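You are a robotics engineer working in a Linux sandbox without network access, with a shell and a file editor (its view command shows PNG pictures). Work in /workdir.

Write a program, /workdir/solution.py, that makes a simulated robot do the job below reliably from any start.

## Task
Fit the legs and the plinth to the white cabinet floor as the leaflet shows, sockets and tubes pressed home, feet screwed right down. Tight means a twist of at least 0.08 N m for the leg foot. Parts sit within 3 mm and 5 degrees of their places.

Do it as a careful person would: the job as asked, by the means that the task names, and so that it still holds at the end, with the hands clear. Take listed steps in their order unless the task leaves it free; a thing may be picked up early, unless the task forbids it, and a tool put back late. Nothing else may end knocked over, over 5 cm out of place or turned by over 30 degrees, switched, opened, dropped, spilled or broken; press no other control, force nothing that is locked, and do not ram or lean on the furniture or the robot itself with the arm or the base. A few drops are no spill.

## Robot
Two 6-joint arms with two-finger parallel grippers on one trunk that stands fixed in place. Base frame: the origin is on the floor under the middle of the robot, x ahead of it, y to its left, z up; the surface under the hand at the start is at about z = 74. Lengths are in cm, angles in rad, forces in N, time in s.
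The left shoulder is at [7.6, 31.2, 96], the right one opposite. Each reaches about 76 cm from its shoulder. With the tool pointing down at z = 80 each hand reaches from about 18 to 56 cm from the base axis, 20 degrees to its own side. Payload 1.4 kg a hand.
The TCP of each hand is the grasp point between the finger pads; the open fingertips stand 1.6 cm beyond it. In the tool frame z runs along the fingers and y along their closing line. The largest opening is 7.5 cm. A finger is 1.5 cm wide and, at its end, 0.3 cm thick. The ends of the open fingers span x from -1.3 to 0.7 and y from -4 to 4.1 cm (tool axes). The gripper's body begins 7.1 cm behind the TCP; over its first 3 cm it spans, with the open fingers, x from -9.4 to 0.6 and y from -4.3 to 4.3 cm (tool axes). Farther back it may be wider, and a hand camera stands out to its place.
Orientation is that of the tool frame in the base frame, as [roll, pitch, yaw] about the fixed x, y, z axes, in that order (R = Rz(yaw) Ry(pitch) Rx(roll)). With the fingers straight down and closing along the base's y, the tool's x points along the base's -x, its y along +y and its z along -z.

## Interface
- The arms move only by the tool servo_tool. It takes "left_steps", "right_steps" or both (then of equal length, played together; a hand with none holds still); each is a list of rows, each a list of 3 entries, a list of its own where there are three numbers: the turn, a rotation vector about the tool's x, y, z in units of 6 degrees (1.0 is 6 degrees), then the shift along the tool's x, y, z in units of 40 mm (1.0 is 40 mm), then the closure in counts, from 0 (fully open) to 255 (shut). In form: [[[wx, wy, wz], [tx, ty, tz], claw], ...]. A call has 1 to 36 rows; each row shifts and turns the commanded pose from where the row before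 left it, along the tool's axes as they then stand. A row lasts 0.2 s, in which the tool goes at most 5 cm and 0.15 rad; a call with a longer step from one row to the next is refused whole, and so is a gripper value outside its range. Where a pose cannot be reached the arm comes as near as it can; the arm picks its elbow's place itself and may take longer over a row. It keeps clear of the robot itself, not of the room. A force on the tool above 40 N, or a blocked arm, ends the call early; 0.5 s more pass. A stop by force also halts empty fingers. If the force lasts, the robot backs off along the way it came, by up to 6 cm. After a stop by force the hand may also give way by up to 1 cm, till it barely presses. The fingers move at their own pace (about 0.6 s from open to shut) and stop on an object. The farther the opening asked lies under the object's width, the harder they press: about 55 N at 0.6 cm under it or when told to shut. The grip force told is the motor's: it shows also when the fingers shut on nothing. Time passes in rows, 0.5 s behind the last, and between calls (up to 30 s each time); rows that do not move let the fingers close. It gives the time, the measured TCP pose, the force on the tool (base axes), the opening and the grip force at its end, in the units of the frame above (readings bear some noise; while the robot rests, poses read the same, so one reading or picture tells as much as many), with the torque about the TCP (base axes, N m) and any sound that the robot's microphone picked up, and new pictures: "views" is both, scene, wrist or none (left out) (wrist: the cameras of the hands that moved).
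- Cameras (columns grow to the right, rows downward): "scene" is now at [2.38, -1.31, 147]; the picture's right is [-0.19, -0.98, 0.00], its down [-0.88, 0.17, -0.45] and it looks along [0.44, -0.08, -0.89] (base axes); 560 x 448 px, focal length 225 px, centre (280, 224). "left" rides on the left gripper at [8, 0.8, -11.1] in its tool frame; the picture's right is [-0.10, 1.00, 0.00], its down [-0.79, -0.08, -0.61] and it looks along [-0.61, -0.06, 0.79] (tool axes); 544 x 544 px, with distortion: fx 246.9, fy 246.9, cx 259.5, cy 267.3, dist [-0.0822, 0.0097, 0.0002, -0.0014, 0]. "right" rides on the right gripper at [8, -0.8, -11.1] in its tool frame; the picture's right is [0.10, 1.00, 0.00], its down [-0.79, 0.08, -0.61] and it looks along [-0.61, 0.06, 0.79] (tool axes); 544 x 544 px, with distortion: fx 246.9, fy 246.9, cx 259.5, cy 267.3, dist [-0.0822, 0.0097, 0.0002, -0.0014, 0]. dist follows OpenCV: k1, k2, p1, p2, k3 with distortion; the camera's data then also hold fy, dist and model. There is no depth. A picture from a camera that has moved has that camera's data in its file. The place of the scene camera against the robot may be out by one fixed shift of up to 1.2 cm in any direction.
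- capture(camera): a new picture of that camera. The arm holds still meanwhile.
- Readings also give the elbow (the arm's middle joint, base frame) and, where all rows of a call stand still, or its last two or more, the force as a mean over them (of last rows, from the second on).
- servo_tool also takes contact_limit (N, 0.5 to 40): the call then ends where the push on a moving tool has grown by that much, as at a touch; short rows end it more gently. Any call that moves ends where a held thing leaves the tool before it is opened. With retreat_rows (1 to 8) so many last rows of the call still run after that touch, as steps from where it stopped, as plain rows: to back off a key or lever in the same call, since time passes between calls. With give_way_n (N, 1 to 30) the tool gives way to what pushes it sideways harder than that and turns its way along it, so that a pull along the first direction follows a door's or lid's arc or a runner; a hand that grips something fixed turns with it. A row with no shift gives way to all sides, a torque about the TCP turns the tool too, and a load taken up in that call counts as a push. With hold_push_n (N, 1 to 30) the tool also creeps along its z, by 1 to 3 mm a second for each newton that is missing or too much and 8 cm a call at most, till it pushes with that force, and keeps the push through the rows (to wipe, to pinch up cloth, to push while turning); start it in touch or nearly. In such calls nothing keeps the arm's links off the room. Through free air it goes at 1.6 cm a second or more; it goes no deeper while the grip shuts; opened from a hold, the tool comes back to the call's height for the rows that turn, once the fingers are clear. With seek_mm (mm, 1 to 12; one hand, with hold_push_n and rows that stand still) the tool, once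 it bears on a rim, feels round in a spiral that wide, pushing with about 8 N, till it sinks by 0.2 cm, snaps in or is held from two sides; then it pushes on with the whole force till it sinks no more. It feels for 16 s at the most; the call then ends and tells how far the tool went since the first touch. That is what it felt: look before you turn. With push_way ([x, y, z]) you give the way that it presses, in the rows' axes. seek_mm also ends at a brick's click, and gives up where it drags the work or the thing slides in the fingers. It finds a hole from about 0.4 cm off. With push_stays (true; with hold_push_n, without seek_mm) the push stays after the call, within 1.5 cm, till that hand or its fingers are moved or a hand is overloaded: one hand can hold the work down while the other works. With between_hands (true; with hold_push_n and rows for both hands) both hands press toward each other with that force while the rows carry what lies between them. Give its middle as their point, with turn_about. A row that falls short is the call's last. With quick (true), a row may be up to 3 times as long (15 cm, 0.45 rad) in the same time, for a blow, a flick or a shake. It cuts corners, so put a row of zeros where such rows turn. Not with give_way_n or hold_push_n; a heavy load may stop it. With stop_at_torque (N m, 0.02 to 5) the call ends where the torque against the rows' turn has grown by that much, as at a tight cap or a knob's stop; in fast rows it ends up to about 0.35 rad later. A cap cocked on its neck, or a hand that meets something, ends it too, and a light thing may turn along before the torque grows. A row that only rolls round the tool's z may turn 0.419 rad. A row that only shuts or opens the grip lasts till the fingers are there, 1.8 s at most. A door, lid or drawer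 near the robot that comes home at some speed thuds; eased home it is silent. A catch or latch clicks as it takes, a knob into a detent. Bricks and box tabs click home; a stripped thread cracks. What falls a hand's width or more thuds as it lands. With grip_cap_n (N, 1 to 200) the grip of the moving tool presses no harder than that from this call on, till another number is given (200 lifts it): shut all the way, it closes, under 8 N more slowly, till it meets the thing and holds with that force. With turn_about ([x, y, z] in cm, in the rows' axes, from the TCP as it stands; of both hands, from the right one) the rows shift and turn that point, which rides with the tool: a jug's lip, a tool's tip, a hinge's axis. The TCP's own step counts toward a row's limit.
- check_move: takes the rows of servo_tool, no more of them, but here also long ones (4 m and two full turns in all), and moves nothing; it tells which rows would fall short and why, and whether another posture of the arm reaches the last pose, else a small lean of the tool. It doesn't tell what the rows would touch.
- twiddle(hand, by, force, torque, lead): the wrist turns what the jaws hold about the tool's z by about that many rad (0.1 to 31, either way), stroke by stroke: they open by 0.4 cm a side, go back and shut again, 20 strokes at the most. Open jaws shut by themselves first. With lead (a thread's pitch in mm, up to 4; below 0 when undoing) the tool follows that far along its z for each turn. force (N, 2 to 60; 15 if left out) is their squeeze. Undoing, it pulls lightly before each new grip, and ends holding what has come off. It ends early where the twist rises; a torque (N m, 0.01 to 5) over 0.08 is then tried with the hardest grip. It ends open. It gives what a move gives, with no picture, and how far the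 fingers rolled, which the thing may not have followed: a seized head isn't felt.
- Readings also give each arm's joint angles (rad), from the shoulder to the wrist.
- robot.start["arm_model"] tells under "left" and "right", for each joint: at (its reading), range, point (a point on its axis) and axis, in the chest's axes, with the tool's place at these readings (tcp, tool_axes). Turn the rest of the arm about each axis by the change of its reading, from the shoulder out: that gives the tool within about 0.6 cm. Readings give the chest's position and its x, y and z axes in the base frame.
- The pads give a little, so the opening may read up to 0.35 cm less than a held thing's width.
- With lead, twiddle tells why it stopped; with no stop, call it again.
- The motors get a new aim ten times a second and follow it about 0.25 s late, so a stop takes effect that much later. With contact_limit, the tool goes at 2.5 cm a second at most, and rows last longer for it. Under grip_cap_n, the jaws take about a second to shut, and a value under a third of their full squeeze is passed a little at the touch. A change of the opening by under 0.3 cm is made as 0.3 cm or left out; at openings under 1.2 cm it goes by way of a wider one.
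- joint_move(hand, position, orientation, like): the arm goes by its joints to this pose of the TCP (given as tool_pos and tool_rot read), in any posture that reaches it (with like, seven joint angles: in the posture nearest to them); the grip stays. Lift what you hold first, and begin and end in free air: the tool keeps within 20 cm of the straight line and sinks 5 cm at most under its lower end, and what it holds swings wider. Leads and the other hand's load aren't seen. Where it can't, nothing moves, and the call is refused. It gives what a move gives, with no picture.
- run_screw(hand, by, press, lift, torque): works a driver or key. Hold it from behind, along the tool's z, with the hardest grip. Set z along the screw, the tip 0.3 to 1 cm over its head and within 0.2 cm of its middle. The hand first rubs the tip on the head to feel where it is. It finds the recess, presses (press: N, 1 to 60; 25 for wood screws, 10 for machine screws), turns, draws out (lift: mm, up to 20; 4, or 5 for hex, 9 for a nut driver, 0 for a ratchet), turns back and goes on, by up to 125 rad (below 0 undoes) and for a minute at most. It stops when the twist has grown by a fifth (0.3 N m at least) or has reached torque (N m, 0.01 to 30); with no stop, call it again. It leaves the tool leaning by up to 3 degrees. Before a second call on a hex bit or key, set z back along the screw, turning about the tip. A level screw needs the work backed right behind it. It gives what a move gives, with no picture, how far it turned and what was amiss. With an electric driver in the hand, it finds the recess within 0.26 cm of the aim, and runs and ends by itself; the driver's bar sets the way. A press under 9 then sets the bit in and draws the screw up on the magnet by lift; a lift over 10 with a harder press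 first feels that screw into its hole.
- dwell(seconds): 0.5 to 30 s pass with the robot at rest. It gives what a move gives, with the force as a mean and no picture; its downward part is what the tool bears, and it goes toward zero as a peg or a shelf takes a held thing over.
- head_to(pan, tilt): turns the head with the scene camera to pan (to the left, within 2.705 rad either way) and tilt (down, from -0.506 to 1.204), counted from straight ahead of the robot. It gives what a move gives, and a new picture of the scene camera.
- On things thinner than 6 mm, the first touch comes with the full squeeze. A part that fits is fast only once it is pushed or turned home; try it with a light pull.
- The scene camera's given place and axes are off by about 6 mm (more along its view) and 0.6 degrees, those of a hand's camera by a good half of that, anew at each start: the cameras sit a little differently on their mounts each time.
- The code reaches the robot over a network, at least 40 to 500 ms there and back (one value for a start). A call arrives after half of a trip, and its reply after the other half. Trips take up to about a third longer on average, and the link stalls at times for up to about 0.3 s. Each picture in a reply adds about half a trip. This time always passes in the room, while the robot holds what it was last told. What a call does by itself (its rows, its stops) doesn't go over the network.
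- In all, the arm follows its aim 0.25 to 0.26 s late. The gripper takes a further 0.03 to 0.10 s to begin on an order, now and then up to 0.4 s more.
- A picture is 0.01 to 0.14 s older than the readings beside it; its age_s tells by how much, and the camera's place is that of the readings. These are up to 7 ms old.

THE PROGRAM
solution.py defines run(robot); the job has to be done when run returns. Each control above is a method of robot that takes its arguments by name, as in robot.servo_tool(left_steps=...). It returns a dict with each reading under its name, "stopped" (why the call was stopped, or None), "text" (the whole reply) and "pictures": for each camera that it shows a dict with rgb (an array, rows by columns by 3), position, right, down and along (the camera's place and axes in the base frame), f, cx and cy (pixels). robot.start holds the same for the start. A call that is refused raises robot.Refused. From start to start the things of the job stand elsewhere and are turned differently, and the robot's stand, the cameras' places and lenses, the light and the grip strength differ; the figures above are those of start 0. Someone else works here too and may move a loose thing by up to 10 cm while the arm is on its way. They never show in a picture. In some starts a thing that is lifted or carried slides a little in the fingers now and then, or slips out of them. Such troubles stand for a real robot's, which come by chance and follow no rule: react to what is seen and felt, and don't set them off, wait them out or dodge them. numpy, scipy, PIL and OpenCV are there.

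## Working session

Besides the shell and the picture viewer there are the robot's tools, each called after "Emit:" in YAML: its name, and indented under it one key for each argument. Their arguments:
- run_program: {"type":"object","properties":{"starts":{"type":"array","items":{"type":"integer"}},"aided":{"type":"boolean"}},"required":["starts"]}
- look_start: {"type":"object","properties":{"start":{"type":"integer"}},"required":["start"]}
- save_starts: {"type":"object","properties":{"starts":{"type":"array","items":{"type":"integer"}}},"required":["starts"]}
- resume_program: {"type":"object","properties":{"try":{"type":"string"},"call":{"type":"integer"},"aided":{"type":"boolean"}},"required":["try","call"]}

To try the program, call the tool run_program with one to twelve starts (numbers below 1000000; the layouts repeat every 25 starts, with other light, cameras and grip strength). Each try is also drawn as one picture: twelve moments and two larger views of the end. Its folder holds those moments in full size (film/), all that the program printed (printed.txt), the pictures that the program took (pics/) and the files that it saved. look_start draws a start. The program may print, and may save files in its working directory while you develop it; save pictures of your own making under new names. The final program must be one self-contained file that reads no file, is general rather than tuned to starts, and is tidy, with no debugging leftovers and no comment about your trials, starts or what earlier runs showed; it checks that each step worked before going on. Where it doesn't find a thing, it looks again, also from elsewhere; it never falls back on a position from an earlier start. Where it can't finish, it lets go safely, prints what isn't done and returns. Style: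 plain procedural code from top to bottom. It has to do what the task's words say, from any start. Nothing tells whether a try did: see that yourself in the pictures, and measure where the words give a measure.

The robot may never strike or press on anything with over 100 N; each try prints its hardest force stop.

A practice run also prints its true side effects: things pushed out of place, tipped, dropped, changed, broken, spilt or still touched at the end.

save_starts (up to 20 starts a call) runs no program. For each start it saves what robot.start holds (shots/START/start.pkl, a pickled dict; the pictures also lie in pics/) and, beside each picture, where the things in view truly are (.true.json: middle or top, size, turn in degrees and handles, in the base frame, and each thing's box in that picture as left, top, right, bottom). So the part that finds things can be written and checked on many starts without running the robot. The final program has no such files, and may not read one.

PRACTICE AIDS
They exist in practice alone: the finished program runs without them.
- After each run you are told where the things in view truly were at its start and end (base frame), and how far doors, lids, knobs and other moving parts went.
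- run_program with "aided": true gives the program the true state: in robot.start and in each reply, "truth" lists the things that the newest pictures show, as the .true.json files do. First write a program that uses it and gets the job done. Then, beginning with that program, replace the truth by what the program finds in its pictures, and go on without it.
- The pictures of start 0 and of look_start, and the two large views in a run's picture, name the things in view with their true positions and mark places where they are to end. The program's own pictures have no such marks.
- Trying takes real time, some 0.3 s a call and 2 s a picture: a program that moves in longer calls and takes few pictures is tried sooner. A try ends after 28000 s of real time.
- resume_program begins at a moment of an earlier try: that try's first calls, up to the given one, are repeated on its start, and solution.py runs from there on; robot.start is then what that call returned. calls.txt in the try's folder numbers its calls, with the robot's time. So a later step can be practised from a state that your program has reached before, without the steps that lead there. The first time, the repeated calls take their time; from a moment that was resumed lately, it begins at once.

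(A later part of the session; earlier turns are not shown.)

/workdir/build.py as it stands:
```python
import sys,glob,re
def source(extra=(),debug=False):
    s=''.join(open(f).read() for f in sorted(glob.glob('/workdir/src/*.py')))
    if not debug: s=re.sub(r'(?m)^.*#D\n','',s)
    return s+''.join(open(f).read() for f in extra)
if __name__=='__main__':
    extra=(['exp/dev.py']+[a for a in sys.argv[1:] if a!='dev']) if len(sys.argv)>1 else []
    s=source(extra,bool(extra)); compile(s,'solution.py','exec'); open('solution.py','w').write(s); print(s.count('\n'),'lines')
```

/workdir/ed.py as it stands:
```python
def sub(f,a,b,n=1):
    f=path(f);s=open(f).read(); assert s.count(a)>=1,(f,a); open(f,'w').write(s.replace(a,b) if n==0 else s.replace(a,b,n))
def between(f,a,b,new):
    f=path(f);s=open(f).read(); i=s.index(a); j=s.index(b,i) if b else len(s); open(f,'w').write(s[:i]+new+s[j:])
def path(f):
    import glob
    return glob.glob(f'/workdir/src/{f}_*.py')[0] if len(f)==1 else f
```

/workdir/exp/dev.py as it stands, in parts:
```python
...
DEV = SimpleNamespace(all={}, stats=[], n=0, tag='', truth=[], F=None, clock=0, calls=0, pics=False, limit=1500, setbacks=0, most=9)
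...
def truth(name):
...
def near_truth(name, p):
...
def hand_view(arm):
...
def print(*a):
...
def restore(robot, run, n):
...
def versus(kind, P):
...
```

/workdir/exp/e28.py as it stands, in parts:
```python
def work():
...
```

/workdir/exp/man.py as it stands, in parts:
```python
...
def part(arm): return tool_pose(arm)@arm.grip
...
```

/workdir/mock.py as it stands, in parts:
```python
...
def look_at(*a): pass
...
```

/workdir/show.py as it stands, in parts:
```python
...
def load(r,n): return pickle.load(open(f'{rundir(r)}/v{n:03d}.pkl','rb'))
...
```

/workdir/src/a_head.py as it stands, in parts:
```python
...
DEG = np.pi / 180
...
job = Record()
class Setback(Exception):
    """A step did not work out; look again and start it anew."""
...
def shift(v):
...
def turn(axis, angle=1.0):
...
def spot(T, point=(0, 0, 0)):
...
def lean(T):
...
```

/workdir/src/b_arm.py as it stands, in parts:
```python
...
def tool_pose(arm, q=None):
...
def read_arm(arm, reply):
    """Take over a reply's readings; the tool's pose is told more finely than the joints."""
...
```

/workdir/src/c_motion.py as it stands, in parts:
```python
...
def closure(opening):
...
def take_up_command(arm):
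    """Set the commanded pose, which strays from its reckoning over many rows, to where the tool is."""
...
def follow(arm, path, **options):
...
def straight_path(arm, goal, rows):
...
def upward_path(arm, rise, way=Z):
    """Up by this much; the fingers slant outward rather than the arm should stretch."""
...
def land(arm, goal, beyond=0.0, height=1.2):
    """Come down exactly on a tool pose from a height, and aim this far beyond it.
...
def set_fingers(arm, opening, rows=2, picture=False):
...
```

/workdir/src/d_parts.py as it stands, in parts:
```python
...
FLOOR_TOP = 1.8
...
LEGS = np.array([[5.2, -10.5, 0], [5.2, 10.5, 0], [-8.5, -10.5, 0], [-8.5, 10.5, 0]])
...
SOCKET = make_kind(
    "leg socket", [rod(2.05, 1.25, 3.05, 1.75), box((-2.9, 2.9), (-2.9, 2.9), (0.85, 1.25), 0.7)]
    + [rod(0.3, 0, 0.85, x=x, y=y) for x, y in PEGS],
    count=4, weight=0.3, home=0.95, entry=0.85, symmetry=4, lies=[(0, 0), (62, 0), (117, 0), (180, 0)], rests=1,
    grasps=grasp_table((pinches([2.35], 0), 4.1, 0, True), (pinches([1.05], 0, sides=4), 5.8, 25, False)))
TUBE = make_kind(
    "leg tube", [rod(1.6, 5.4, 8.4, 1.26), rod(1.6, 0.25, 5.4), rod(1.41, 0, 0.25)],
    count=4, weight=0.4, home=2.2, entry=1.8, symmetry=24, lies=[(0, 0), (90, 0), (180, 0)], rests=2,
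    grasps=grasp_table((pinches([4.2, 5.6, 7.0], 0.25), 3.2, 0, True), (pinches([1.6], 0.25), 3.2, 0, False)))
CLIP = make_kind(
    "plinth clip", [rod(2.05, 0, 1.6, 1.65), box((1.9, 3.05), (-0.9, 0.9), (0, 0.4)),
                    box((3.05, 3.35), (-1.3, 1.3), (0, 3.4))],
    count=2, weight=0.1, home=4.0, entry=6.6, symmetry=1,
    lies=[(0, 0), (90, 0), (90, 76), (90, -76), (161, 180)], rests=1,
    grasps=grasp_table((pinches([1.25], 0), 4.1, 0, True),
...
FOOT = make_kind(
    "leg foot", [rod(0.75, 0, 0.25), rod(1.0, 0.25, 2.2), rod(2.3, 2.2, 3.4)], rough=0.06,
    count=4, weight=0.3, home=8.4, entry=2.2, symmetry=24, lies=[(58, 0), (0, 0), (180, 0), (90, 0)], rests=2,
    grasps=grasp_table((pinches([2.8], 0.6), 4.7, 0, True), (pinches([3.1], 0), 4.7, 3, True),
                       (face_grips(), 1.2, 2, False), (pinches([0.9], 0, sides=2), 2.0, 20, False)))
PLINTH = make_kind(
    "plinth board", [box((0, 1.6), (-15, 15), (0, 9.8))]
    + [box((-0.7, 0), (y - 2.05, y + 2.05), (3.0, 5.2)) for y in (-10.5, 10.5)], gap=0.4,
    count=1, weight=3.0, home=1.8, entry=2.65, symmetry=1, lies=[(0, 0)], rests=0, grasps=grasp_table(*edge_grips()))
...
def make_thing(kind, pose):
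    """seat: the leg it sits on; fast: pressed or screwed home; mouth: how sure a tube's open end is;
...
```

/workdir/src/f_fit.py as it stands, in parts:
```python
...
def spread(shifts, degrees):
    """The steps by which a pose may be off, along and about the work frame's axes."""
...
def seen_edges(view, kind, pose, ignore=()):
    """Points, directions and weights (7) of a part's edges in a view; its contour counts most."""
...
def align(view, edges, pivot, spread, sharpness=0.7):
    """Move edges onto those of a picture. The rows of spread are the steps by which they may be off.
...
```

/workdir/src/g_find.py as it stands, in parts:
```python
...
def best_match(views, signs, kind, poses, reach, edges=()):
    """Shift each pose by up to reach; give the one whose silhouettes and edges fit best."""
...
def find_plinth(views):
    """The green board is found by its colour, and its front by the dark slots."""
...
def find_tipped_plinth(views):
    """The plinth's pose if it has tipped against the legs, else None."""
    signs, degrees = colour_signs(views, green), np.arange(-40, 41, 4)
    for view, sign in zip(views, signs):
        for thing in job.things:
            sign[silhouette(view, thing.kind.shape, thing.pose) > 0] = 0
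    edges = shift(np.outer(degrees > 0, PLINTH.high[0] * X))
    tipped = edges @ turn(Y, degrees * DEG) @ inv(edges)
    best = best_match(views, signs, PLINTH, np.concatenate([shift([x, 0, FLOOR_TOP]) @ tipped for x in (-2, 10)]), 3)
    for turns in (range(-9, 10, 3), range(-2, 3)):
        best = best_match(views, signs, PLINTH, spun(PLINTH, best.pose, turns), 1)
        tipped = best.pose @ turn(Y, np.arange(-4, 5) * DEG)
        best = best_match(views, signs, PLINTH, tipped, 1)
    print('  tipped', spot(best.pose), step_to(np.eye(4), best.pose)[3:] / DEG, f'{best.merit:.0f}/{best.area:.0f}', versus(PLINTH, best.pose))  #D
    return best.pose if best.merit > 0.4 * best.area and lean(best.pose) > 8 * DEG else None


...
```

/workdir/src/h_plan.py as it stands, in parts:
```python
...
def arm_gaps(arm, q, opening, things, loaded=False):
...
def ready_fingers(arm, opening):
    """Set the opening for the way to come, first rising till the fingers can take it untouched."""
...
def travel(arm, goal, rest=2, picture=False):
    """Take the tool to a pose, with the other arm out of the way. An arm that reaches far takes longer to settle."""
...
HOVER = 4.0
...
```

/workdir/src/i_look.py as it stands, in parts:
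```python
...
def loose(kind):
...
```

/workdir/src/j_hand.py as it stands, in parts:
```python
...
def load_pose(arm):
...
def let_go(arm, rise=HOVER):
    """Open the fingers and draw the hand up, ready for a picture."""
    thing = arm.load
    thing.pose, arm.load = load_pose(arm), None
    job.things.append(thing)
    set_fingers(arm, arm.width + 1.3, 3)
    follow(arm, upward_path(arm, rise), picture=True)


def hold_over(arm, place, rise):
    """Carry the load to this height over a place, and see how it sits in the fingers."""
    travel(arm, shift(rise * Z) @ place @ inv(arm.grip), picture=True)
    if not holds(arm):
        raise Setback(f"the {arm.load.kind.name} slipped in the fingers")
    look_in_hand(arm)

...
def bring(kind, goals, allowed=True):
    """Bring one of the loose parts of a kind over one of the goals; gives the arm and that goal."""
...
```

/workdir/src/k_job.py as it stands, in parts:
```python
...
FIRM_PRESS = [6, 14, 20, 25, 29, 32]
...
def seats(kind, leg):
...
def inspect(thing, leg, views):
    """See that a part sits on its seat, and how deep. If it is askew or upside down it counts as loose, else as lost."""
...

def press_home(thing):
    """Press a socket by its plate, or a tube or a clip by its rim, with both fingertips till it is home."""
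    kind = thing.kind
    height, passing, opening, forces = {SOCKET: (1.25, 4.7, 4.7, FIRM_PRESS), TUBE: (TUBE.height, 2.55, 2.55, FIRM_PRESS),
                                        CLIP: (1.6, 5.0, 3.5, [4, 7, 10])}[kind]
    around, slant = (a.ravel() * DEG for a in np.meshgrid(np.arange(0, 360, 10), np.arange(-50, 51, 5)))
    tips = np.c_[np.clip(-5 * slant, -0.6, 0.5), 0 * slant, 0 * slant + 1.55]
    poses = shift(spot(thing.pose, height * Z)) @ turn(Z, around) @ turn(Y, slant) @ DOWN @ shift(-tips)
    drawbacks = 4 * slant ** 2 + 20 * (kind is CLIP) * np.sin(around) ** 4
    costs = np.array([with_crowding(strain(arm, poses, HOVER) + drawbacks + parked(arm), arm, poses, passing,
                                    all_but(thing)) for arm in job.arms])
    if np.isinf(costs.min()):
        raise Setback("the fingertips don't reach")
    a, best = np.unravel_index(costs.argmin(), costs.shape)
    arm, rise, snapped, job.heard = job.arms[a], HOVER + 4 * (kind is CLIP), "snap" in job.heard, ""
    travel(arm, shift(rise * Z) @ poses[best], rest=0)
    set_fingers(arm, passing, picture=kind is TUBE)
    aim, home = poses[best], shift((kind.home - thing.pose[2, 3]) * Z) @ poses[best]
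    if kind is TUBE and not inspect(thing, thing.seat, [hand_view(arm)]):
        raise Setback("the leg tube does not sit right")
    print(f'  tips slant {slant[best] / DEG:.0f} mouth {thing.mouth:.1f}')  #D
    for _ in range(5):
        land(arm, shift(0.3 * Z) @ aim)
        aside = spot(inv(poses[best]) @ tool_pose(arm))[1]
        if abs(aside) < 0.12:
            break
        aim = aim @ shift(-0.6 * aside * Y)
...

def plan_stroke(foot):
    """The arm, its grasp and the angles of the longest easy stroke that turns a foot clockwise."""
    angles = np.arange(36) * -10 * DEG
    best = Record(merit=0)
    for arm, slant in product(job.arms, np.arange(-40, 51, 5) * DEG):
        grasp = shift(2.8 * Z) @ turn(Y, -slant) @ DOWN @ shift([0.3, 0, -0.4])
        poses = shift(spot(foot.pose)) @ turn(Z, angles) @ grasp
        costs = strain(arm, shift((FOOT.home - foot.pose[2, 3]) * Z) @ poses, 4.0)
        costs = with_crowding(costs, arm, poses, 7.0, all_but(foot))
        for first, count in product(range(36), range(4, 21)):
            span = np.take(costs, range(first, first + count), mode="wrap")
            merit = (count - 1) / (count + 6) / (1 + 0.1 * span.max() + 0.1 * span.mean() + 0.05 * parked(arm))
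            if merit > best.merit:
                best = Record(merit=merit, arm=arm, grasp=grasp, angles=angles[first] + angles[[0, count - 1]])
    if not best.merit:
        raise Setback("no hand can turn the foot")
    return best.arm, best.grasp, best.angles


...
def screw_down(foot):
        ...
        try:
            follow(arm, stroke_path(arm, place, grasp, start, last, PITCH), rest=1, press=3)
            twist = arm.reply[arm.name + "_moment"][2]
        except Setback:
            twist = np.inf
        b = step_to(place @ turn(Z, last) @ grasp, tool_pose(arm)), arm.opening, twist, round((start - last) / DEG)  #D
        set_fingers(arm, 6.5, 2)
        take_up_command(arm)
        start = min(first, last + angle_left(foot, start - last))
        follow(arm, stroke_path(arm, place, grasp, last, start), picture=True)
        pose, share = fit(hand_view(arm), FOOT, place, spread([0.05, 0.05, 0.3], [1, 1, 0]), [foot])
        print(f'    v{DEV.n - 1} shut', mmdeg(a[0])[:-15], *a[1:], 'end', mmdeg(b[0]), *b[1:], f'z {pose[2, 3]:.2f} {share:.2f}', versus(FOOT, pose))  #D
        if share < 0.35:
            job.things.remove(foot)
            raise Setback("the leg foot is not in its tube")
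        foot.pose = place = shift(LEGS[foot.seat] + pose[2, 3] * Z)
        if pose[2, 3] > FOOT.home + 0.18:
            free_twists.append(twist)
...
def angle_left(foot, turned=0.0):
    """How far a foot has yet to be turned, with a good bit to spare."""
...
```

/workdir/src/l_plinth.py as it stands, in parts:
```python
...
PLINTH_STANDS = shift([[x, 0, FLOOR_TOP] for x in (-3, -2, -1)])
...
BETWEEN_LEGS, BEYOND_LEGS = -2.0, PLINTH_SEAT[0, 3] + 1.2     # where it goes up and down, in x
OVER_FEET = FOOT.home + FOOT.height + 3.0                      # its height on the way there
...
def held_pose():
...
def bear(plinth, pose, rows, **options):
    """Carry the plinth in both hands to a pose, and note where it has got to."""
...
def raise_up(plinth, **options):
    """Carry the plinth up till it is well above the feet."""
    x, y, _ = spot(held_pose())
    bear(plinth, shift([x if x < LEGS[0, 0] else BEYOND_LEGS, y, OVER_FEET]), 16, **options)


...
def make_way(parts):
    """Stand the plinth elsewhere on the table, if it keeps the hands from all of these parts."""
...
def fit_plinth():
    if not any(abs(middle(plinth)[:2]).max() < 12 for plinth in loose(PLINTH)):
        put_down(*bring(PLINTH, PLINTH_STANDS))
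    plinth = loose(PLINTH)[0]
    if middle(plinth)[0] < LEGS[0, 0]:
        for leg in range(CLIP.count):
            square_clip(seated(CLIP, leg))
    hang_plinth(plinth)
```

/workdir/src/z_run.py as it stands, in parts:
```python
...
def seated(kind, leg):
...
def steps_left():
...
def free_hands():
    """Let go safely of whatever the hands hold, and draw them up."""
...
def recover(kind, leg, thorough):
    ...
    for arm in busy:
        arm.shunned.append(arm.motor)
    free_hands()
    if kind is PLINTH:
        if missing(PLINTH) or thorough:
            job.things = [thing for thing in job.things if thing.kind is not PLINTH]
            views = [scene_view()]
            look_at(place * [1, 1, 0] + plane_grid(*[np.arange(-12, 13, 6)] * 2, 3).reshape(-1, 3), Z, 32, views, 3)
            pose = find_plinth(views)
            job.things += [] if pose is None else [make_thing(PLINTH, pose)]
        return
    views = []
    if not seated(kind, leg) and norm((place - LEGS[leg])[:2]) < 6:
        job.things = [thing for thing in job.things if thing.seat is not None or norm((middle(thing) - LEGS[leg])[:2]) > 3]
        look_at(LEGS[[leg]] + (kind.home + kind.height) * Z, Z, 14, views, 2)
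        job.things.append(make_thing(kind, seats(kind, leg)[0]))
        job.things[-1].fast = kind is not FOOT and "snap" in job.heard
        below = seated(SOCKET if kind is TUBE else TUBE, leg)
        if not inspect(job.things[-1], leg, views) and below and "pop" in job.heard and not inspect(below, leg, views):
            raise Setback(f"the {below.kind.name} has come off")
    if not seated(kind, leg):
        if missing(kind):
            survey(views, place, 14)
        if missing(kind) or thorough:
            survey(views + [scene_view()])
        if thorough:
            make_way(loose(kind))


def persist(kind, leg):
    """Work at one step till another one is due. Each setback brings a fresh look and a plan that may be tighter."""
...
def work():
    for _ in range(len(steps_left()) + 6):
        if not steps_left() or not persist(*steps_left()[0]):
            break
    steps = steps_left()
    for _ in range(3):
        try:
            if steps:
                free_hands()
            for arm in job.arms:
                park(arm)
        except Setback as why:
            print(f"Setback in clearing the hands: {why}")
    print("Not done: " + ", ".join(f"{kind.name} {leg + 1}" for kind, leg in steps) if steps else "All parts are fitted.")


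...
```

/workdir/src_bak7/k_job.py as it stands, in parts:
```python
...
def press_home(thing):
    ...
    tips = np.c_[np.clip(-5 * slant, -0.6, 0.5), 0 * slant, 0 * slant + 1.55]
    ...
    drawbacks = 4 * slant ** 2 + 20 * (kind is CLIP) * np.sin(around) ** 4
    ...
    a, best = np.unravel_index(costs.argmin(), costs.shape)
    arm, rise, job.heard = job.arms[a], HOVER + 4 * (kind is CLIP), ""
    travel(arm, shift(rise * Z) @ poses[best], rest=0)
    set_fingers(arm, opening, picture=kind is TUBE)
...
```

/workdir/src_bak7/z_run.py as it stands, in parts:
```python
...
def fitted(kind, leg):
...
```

```bash
cd /workdir && cat > /tmp/p.py <<'EOF'
from ed import *
sub('g','best.merit > 0.4 * best.area and lean(best.pose) > 8 * DEG','best.merit > 0.25 * best.area and lean(best.pose) > 8 * DEG')
sub('g','''        tipped = best.pose @ turn(Y, np.arange(-4, 5) * DEG)
        best = best_match(views, signs, PLINTH, tipped, 1)
''','''        best = best_match(views, signs, PLINTH, best.pose @ turn(Y, np.arange(-4, 5) * DEG), 1)
''')
sub('z','''            pose = find_plinth(views)
''','''            pose = find_tipped_plinth(views)
            pose = find_plinth(views) if pose is None else pose
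''')
sub('z','''        look_at(LEGS[[leg]] + (kind.home + kind.height) * Z, Z, 14, views, 2)
        job.things.append(make_thing(kind, seats(kind, leg)[0]))
''','''        job.things.append(make_thing(kind, seats(kind, leg)[0]))
        look_at(LEGS[[leg]] + (kind.home + kind.height) * Z, Z, 14, views, 2)
''')
sub('j','''    """Open the fingers and draw the hand up, ready for a picture."""
    thing = arm.load
    thing.pose, arm.load = load_pose(arm), None
    job.things.append(thing)
    set_fingers(arm, arm.width + 1.3, 3)
''','''    """Open the fingers and draw the hand up, ready for a picture. The plinth tips easily, so it gets what room there is."""
    thing = arm.load
    openings = arm.width + np.linspace(1.3, 4.3 if thing.kind is PLINTH else 1.3, 7)
    gaps = arm_gaps(arm, np.tile(arm.q, (7, 1)), openings, job.things + job.bench).min(0)
    thing.pose, arm.load = load_pose(arm), None
    job.things.append(thing)
    if thing.kind is PLINTH: print('  let go', gaps, openings[gaps >= min(gaps[0], 0.8)].max())  #D
    set_fingers(arm, openings[gaps >= min(gaps[0], 0.8)].max(), 3)
''')
sub('l','''    """Carry the plinth up till it is well above the feet."""
    x, y, _ = spot(held_pose())
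    bear(plinth, shift([x if x < LEGS[0, 0] else BEYOND_LEGS, y, OVER_FEET]), 16, **options)
''','''    """Carry the plinth up till it is well above the feet; if it leans under them, it is first righted."""
    x, y, z = spot(held_pose())
    x = x if x < LEGS[0, 0] else BEYOND_LEGS
    if lean(held_pose()) > 8 * DEG:
        bear(plinth, shift([x, y, z + 0.5]), 10)
    bear(plinth, shift([x, y, OVER_FEET]), 16, **options)
''')
sub('k','''def press_home(thing):
    """Press a socket by its plate, or a tube or a clip by its rim, with both fingertips till it is home."""
    kind = thing.kind
    height, passing, opening, forces = {SOCKET: (1.25, 4.7, 4.7, FIRM_PRESS), TUBE: (TUBE.height, 2.55, 2.55, FIRM_PRESS),
                                        CLIP: (1.6, 5.0, 3.5, [4, 7, 10])}[kind]
''','''def press_on(thing):
    """Press a socket by its plate, or another part by its rim or top, with both fingertips; gives the arm."""
    kind = thing.kind
    height, passing, opening, forces = {SOCKET: (1.25, 4.7, 4.7, FIRM_PRESS), TUBE: (TUBE.height, 2.55, 2.55, FIRM_PRESS),
                                        CLIP: (1.6, 5.0, 3.5, [4, 7, 10]), FOOT: (FOOT.height, 2.0, 2.0, FIRM_PRESS)}[kind]
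''')
sub('k','''    arm, rise, snapped, job.heard = job.arms[a], HOVER + 4 * (kind is CLIP), "snap" in job.heard, ""
''','''    arm, rise, job.heard = job.arms[a], HOVER + 4 * (kind is CLIP), ""
''')
sub('k','''    if kind is TUBE and not inspect(thing, thing.seat, [hand_view(arm)]):''','''    if kind is TUBE and not thing.fast and not inspect(thing, thing.seat, [hand_view(arm)]):''')
sub('k','''    follow(arm, upward_path(arm, rise), picture=True)
    thing.presses += 1
''','''    follow(arm, upward_path(arm, rise), picture=True)
    return arm


def press_home(thing):
    kind, snapped = thing.kind, "snap" in job.heard
    arm = press_on(thing)
    thing.presses += 1
''')
sub('k','''def plan_stroke(foot):''','''def leg_parts(leg):
    """The parts of a leg that are fast, from the socket up."""
    return [part for kind in (SOCKET, TUBE, FOOT) for part in job.things if part.kind is kind and part.seat == leg and part.fast]


def leg_tilt(leg, views):
    """The turn by which a leg leans on its socket's pegs, by all views that show it well."""
    steps, known, wanted = spread([0.1, 0.1, 0.05], [3, 3, 0]), np.eye(2), np.zeros(2)
    for view in views:
        edges = np.vstack([seen_edges(view, part.kind, part.pose, [part]) for part in leg_parts(leg)])
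        amounts, share, information = align(view, edges, LEGS[leg] + FLOOR_TOP * Z, steps, 0.9)
        weight = (share > 0.5) * np.linalg.inv(np.linalg.inv(information)[3:, 3:])
        known, wanted = known + weight, wanted + weight @ amounts[3:]
    tilt = (np.linalg.solve(known, wanted) @ steps[3:])[3:]
    print(f'  leg {leg} v{DEV.n - 1} lean', (np.cross(tilt, 94 * Z)[:2]).round(1), 'sd', (np.diag(np.linalg.inv(known)) ** 0.5 * 4.9).round(1), versus(leg_parts(leg)[-1].kind, leg_parts(leg)[-1].pose))  #D
    return tilt


def straighten_legs():
    """Work on a leg may lever its socket out a little. Press each leg that leans home again."""
    legs = [leg for leg in range(len(LEGS)) if len(leg_parts(leg)) > 1]
    for _ in range(5):
        views, tops = [], [spot(leg_parts(leg)[-1].pose, leg_parts(leg)[-1].kind.height * Z) for leg in legs]
        look_at(np.vstack([tops, LEGS[legs] - 2.4 * np.sign(LEGS[legs]) + 2.2 * Z]), Z, 24, views, 3)
        tilts = {leg: leg_tilt(leg, views) for leg in legs}
        legs = [leg for leg in legs if norm(tilts[leg]) > 0.9 * DEG]
        if not legs:
            return
        for leg in legs:
            top, base = leg_parts(leg)[-1], shift(LEGS[leg] + FLOOR_TOP * Z)
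            seat, top.pose = top.pose, shift(2.9 * norm(tilts[leg]) * Z) @ base @ turn(tilts[leg]) @ inv(base) @ top.pose
            try:
                press_on(top)
            finally:
                top.pose = seat
    raise Setback("a leg leans")


def plan_stroke(foot):''')
sub('k','''        start = min(first, last + angle_left(foot, start - last))
''','''        start = min(first, last + (40 * DEG if withstood else angle_left(foot, start - last)))
''')
EOF
PYTHONPATH=/workdir python3 /tmp/p.py; grep -n "def turn" -A8 src/a_head.py; for r in 050_start141 050_start130 050_start137 050_start139; do echo $r; grep -n "take plinth" -B3 runs/$r/log.txt | sed -E 's/ +/ /g' | cut -c1-110 | head -4; done; cat exp/e26.py
```

```text
48:def turn(axis, angle=1.0):
49-    w = np.asarray(axis, float) * np.asarray(angle, float)[..., None]
50-    T = shift(w * 0)
51-    T[..., :3, :3] = Rotation.from_rotvec(w.reshape(-1, 3)).as_matrix().reshape(w.shape + (3,))
52-    return T
53-
54-
55-def frame(x, y, z, origin):
56-    T = shift(origin)
050_start141
119- 303 808 20N [0.1 -2.4 1.4 | 0.0 -0.1 -0.1] 20.3 3.1
120- 304 809 24N [0.7 -2.4 1.2 | 0.1 -0.0 -0.1] 22.3 3.1
121- 307 815 SET leg tube 3 fast True v62 0.90 [0.2 0.2 -0.5 | 0.2 -0.3 0.0] <0.0 0.0 -0.0 y-73 t0/0>
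122: 307 815 take plinth clip [ 3. -23. 2.] right slant 40 moves 1 cost 16
050_start130
101- 272 673 20N [0.1 -0.9 1.4 | 0.1 0.1 0.1] 20.0 3.03
102- 273 674 24N [-0.1 0.2 0.6 | 0.2 -0.0 0.2] snap 23.1 3.03
103- 276 679 SET leg tube 3 fast True v48 0.55 [0.0 0.0 0.2 | 0.1 0.2 -0.0] <0.0 0.0 -0.0 y-72 t0/0>
104: 276 679 take plinth clip [ 2. -23. 2.] right slant 0 moves 1 cost 11
050_start137
95- 242 634 land [0. 0.] [0.7 0.7] [-0.2 -0.5 -11.5 | -0.3 0.0 -0.2] 
96- 243 635 10N [0.1 -0.5 0.8 | 0.1 -0.3 -0.3] snap 12.9 3.08
97- 246 640 SET leg tube 3 fast True v53 0.68 [0.0 0.1 0.4 | 0.3 -0.0 0.0] <0.0 0.0 -0.0 y54 t0/0>
98: 246 640 take plinth clip [-15. -50. 2.] right slant 0 moves 1 cost 8
050_start139
132- 323 840 10N [-1.1 0.1 2.6 | 0.0 -0.2 -0.2] 7.4 3.11
133- 324 841 16N [-1.3 -1.3 1.4 | -0.3 -0.0 0.1] snap 17.0 3.09
134- 327 847 SET leg tube 3 fast True v64 0.79 [-0.1 0.0 0.3 | -0.0 -0.2 0.0] <1.0 0.0 -0.0 y174 t0/0>
135: 327 847 take plinth clip [18. -2. 2.] right slant 40 moves 1 cost 16

_hook_on, _tries = hook_on, []
def hook_on(plinth):
    _tries.append(1)
    mode = int(abs(job.robot.start['left_tool_pos'][0]) * 100) % 3
    if len(_tries) > 1 or mode == 0:
        return _hook_on(plinth)
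    raise_up(plinth, picture=True)
    if mode == 2:
        bear(plinth, shift([BEYOND_LEGS, 0, OVER_FEET]), 16, picture=True)
        bear(plinth, shift([1.2, 0, 2.4 + PLINTH.entry]) @ PLINTH_SEAT, 12, picture=True)
    raise Setback(f"exercise {mode}")
```

```bash
cd /workdir && for r in 050_start141 050_start130 050_start137 050_start139; do echo $r; grep "take plinth board" -B2 -A4 runs/$r/log.txt | sed -E 's/ +/ /g' | cut -c1-130 | head -7; done; cat > exp/e29.py <<'EOF'

import traceback
def legs_truth():
    s = ''
    for leg in range(4):
        t = near_truth('socket', LEGS[leg] + 2 * Z); f = near_truth('foot', LEGS[leg] + 10 * Z)
        if t and norm((t[0] - LEGS[leg])[:2]) < 2: s += ' S%d z%.1f t%d' % (leg, t[0][2], t[2])
        if f and norm((f[0] - LEGS[leg])[:2]) < 3: s += ' F%d %s' % (leg, ((f[0] - LEGS[leg]) * 10).round().astype(int))
    return s
def lever(leg, way, by):
    foot = seated(FOOT, leg)
    arm, grasp, (first, last) = plan_stroke(foot)
    ready_fingers(arm, 6.5)
    pose = shift(spot(foot.pose)) @ turn(Z, (first + last) / 2) @ grasp
    travel(arm, shift(2.7 * Z) @ pose, picture=True); land(arm, pose, height=2.5)
    job.squeeze = 20; set_fingers(arm, 0, 4)
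    for k in np.arange(0.5, by, 0.4):
        try: follow(arm, straight_path(arm, shift(k * way) @ pose, 2), rest=1, press=0.01)
        except Setback as why: print('  lever', why); break
        t = near_truth('socket', LEGS[leg] + 2 * Z)
        if t[2] >= 3: break
    set_fingers(arm, 7, 3); job.squeeze = 200; take_up_command(arm)
    follow(arm, upward_path(arm, HOVER), picture=True)
    print('LEVERED', leg, way, 'by %.1f' % k, legs_truth())
_press_on = press_on
def press_on(thing):
    arm = _press_on(thing); print('PRESSED', thing.seat, arm.name, legs_truth()); return arm
def trials(rounds):
    for r in range(rounds):
        try:
            if r:
                for leg in range(4):
                    a = job.dice.uniform(0, 6.28); lever(leg, np.array([np.cos(a), np.sin(a), 0]).round(2), 3.0)
            straighten_legs()
        except Setback as why:
            print('SB', why); free_hands()
        print('ROUND', r, legs_truth())
def start_from(robot, run, n):
    restore(robot, run, n); DEV.most = 20; DEV.limit = 2500
    for leg in range(4): seated(FOOT, leg).fast = True
    for arm in job.arms:
        arm.claw = closure(arm.opening); read_arm(arm, robot.start); take_up_command(arm)
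    job.squeeze = 200; free_hands()
EOF
grep -n "def read_arm" -A12 src/b_arm.py; cat exp/e24.py | head -20
```

```text
050_start141
1063 2666 v179 shut [1.8 -0.4 0.3 4.67 14.2 end [-0.4 0.3 -1.6 | -0.2 0.2 0.5] 4.64 0.21 50 z 8.42 0.75 <-0.2 -1.1 -0.8 y-60 t0/0>
1068 2677 v180 shut [0.8 -0.3 0.2 | 4.64 14.7 end [-1.5 1.2 -0.8 | -0.3 0.3 1.4] 4.67 0.31 50 z 8.43 0.74 <-0.2 -1.2 -0.7 y-60 t0/
1069 2679 take plinth board [ -0. -42. 5.] right slant 30 moves 1 cost 8
1071 2686 close v181 0.50 cover 0.64 cal 0 0.72 1 [5.4 -0.5 -0.0 | 0.0 0.0 0.5] <6.4 -1.5 -0.0 y-180 t0/0>
1073 2692 short [1.3 1.0 3.4 | -0.1 -0.2 0.2]
1075 2695 shut 1.47 [1.1 0.0 0.8 | -0.1 -0.3 0.1]
1078 2704 in hand v182 cal 0 0.86 2 0.89 0.86 0.89 ('[-0.3 0.0 -0.2 | -0.0 0.7 -0.4]', '<-0.0 6.3 0.3 y-90 t0/1>')
050_start130
 770 1936 v120 shut [2.6 -1.8 1.9 | 4.66 12.0 end [-4.5 3.4 -3.0 | 0.6 0.4 2.0] 4.7 0.34 190 z 8.44 0.78 <-0.2 -0.1 -0.6 y-16 t0/0
 775 1947 v121 shut [0.9 -0.0 -1.6 | 4.7 11.8 end [-7.1 5.1 -2.6 | 0.7 1.0 2.4] 4.66 0.32 50 z 8.45 0.77 <-0.2 -0.3 -0.5 y-16 t0/0
 776 1949 take plinth board [ -1. -42. 5.] right slant 0 moves 1 cost 6
 778 1956 close v122 0.54 cover 0.64 cal 0 0.84 3 [-2.0 -1.4 -0.0 | 0.0 0.0 1.0] <-2.8 -0.4 -0.0 y-180 t0/0>
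 780 1961 short [2.2 0.7 3.4 | 0.1 -0.2 0.2]
 782 1964 shut 1.48 [0.8 -0.3 0.3 | -0.2 0.0 0.3]
 785 1972 in hand v123 cal 0 0.83 5 0.91 0.93 0.90 ('[-0.5 -0.0 -6.5 | 0.4 -0.0 -0.3]', '<0.1 -5.3 -6.4 y-90 t0/1>')
050_start137
050_start139
 720 1919 v127 shut [-0.5 -0.1 0.9 4.75 6.0 end [-3.9 4.7 -5.0 | 0.3 0.5 2.6] 4.68 0.51 190 z 8.45 0.80 <-0.2 -0.1 -0.5 y-7 t0/0>
 725 1931 v128 shut [-0.5 0.7 0.9 | 4.72 10.5 end [-2.1 2.5 -1.9 | 0.1 0.1 2.3] 4.66 0.52 50 z 8.44 0.67 <-0.1 -0.0 -0.6 y-7 t0/0>
 726 1933 take plinth board [ -0. -42. 5.] right slant 15 moves 1 cost 7
 728 1940 close v129 0.52 cover 0.83 cal 0 0.78 0 [0.2 -0.5 0.0 | 0.0 0.0 0.0] <1.2 0.5 0.0 y-180 t0/0>
 731 1946 shut 1.48 [1.0 -0.8 0.5 | -0.2 -0.0 -0.0]
 734 1955 in hand v130 cal 0 0.83 3 0.94 0.95 0.90 ('[-0.1 0.0 -5.3 | 0.4 -0.3 -0.1]', '<-0.0 -0.6 -4.3 y-90 t0/0>')
 734 1955 hover slant 15 v130 q [ 0.41 0.64 -0.23 1.01 0.22 -1.2 ]
109:def read_arm(arm, reply):
110-    """Take over a reply's readings; the tool's pose is told more finely than the joints."""
111-    a = reply[arm.name + "_joint angles"]
112-    motor = np.array([-arm.side * a[0], a[1], a[3] - np.pi / 2, a[4],
113-                      arm.side * (a[5] - np.pi / 2), -arm.side * a[6]])
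114-    weights = np.array([100, 100, 100, 2000, 2000, 2000])
115-    miss = step_to(joint_frames(motor)[6], inv(arm.root) @ read_pose(reply, arm.name)) * weights
116-    rates = joint_rates(motor) * weights[:, None]
117-    motor += np.linalg.solve(rates.T @ rates + 1e6 * np.eye(6), rates.T @ miss)
118-    if arm.motor is not None:
119-        arm.way = np.clip(arm.way + (motor - arm.motor) / 0.0025, -1, 1)
120-    arm.motor = motor
121-    arm.q = true_angles(arm, arm.errors)
import traceback
def run(robot):
    restore(robot, '042_start257', 150)
    t = job.things[-1]; t.seat = 0; t.fast = True; t.pose = seats(CLIP, 0)[0]
    try:
        DEV.most = 6; DEV.limit = 900
        for k, l in steps_left()[:1]: print(persist(k, l))
    except Exception:
        print(traceback.format_exc()[-900:])
```

```bash
cd /workdir && cat > /tmp/p.py <<'EOF'
from ed import *
import re
s=open('src/k_job.py').read()
a=s.index('def leg_tilt(');b=s.index('def plan_stroke(foot):')
s=s[:a]+'''def leg_tilt(leg, views):
    """The turn by which a leg leans on its socket's pegs, by all views that show it well."""
    steps, known, wanted = spread([0.1, 0.1, 0.05], [3, 3, 0]), np.zeros((2, 2)), np.zeros(2)
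    for view in views:
        edges = np.vstack([seen_edges(view, part.kind, part.pose, [part]) for part in leg_parts(leg)])
        amounts, share, information = align(view, edges, LEGS[leg] + FLOOR_TOP * Z, steps, 0.9)
        weight = (share > 0.5) * np.linalg.inv(np.linalg.inv(information)[3:, 3:])
        known, wanted = known + weight, wanted + weight @ amounts[3:]
    if np.linalg.eigvalsh(known).min() < 25:
        raise Setback(f"leg {leg + 1} is not seen in its place")
    tilt = (np.linalg.solve(known, wanted) @ steps[3:])[3:]
    print(f'  leg {leg} v{DEV.n - 1} {len(views)} lean', (np.cross(tilt, 94 * Z)[:2]).round(1), 'sd', (np.diag(np.linalg.inv(known)) ** 0.5 * 4.9).round(1), versus(leg_parts(leg)[-1].kind, leg_parts(leg)[-1].pose))  #D
    return tilt


def press_upright(leg, tilt):
    top, base = leg_parts(leg)[-1], shift(LEGS[leg] + FLOOR_TOP * Z)
    seat, top.pose = top.pose, shift(SOCKET.high[0] * norm(tilt) * Z) @ base @ turn(tilt) @ inv(base) @ top.pose
    try:
        press_on(top)
    finally:
        top.pose = seat


def straighten(legs):
    """Work on a leg may lever its socket out a little. Press those that lean home again; gives the legs that still do."""
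    legs = list(legs)
    for _ in range(7):
        try:
            free_hands()
            views, tops = [], [spot(top.pose, top.kind.height * Z) for *_, top in map(leg_parts, legs)]
            look_at(np.vstack([tops, LEGS[legs] - 2.4 * np.sign(LEGS[legs]) + 2.2 * Z]), Z, 24, views, 3)
            for leg in legs[:]:
                tilt = leg_tilt(leg, views)
                if norm(tilt) > 0.9 * DEG:
                    press_upright(leg, tilt)
                else:
                    legs.remove(leg)
        except Setback as why:
            print(f"Setback in checking the legs: {why}")
        if not legs:
            break
    return legs


'''+s[b:]
open('src/k_job.py','w').write(s)
sub('l','''        put_down(*bring(PLINTH, PLINTH_STANDS))
''','''        straighten(range(len(LEGS)))
        put_down(*bring(PLINTH, PLINTH_STANDS))
''')
sub('z','''        if thorough:
            make_way(loose(kind))
''','''        if thorough:
            make_way(loose(kind))
        if kind in (CLIP, FOOT):
            straighten([leg])
''')
sub('z','''    steps = steps_left()
    for _ in range(3):
        try:
            if steps:
''','''    undone = [f"{kind.name} {leg + 1}" for kind, leg in steps_left()]
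    undone = undone or [f"leg {leg + 1} upright" for leg in straighten(range(len(LEGS)))]
    for _ in range(3):
        try:
            if undone:
''')
sub('z','''    print("Not done: " + ", ".join(f"{kind.name} {leg + 1}" for kind, leg in steps) if steps else "All parts are fitted.")''','''    print("Not done: " + ", ".join(undone) if undone else "All parts are fitted.")''')
s=open('exp/e29.py').read()
s=s.replace('straighten_legs()',"print('left', straighten(range(4)))")
s=s.replace('''    for arm in job.arms:
        arm.claw = closure(arm.opening); read_arm(arm, robot.start); take_up_command(arm)
''','')
s+='''
_put_down, _tipped = put_down, []
def put_down(arm, place):
    if arm.load.kind is not PLINTH or _tipped: return _put_down(arm, place)
    _tipped.append(1); thing = arm.load
    land(arm, place @ inv(arm.grip), 0.2); set_fingers(arm, 3.0, 3)
    thing.pose, arm.load = place, None; job.things.append(thing)
    follow(arm, straight_path(arm, shift([TIP * 2.5, 0, 0.5]) @ tool_pose(arm), 6)); set_fingers(arm, 6, 3)
    follow(arm, upward_path(arm, HOVER + 1), picture=True); print('TIPPED', truth('plinth'))
'''
open('exp/e29.py','w').write(s)
open('exp/e30.py','w').write('''
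TIP = 1
def run(robot):
    try:
        start_from(robot, '050_start141', 180)
        trials(3)
        work(); print('END', legs_truth())
    except Exception:
        print(traceback.format_exc()[-1200:])
''')
EOF
PYTHONPATH=/workdir python3 /tmp/p.py; python3 build.py exp/e29.py exp/e30.py; python3 -c "
from show import load
print(load('050_start141',180)['call'])"; sed -n '1066,1070p' runs/050_start141/calls.txt
```

```text
2973 lines
1068
1066 2673.0 s servo_tool
1067 2673.9 s joint_move
1068 2677.2 s servo_tool
1069 2679.2 s servo_tool
1070 2680.2 s joint_move
```

Emit:
resume_program:
  try: "050_start141"
  call: 1068
  aided: true

```text
start 141: the program ran to its end; ended at 4374 s after 630 calls; force stops 0; side effects: none; picture: runs/055_start141/film.png
truly, at the start (base frame, cm): plinth clip middle [57.7, -36.9, 75.7], turned 148.0 degrees; plinth clip middle [77.2, -39.4, 75.7], turned -82.0 degrees; plinth board middle [54.0, -55.6, 78.9], turned -180.0 degrees; leg socket middle [42.4, 10.3, 75.6], turned 149.0 degrees; leg tube middle [69.7, 7.6, 75.6], turned -18.0 degrees; leg foot middle [50.4, -38.6, 76.5], turned -90.0 degrees; leg socket middle [40.5, 22.5, 75.6], turned -159.0 degrees; leg tube middle [72.3, 21.2, 75.6], turned 78.0 degrees; leg foot middle [36.0, -12.4, 75.7], turned -106.0 degrees; leg socket middle [57.6, 6.9, 75.6], turned -120.0 degrees; leg tube middle [54.7, 19.5, 75.6], turned -167.0 degrees; leg foot middle [36.5, -35.5, 75.7], turned -171.0 degrees; leg socket middle [49.4, 27.5, 75.6], turned 176.0 degrees; leg foot middle [56.0, -48.1, 75.7], turned 108.0 degrees
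truly, at the end (base frame, cm): plinth clip middle [60.4, -24.6, 79.7], turned -94.0 degrees; plinth clip middle [60.4, -3.5, 79.7], turned -89.0 degrees; plinth board middle [53.1, -14.4, 78.8], turned -90.0 degrees; leg tube middle [46.0, -24.5, 80.4], turned -95.0 degrees; leg foot middle [45.9, -3.5, 84.1], turned -60.0 degrees; leg socket middle [46.0, -24.5, 76.5], turned -180.0 degrees; leg tube middle [45.9, -3.5, 80.4], turned -73.0 degrees; leg foot middle [59.7, -24.5, 84.1], turned -98.0 degrees; leg socket middle [45.9, -3.5, 76.4], turned -180.0 degrees; leg tube middle [59.7, -24.5, 80.4], turned 131.0 degrees; leg foot middle [46.0, -24.5, 84.2], turned 120.0 degrees; leg socket middle [59.7, -3.5, 76.5], turned 90.0 degrees; leg tube middle [59.7, -3.5, 80.4], turned 142.0 degrees; leg foot middle [59.7, -3.5, 84.2], turned 129.0 degrees
```

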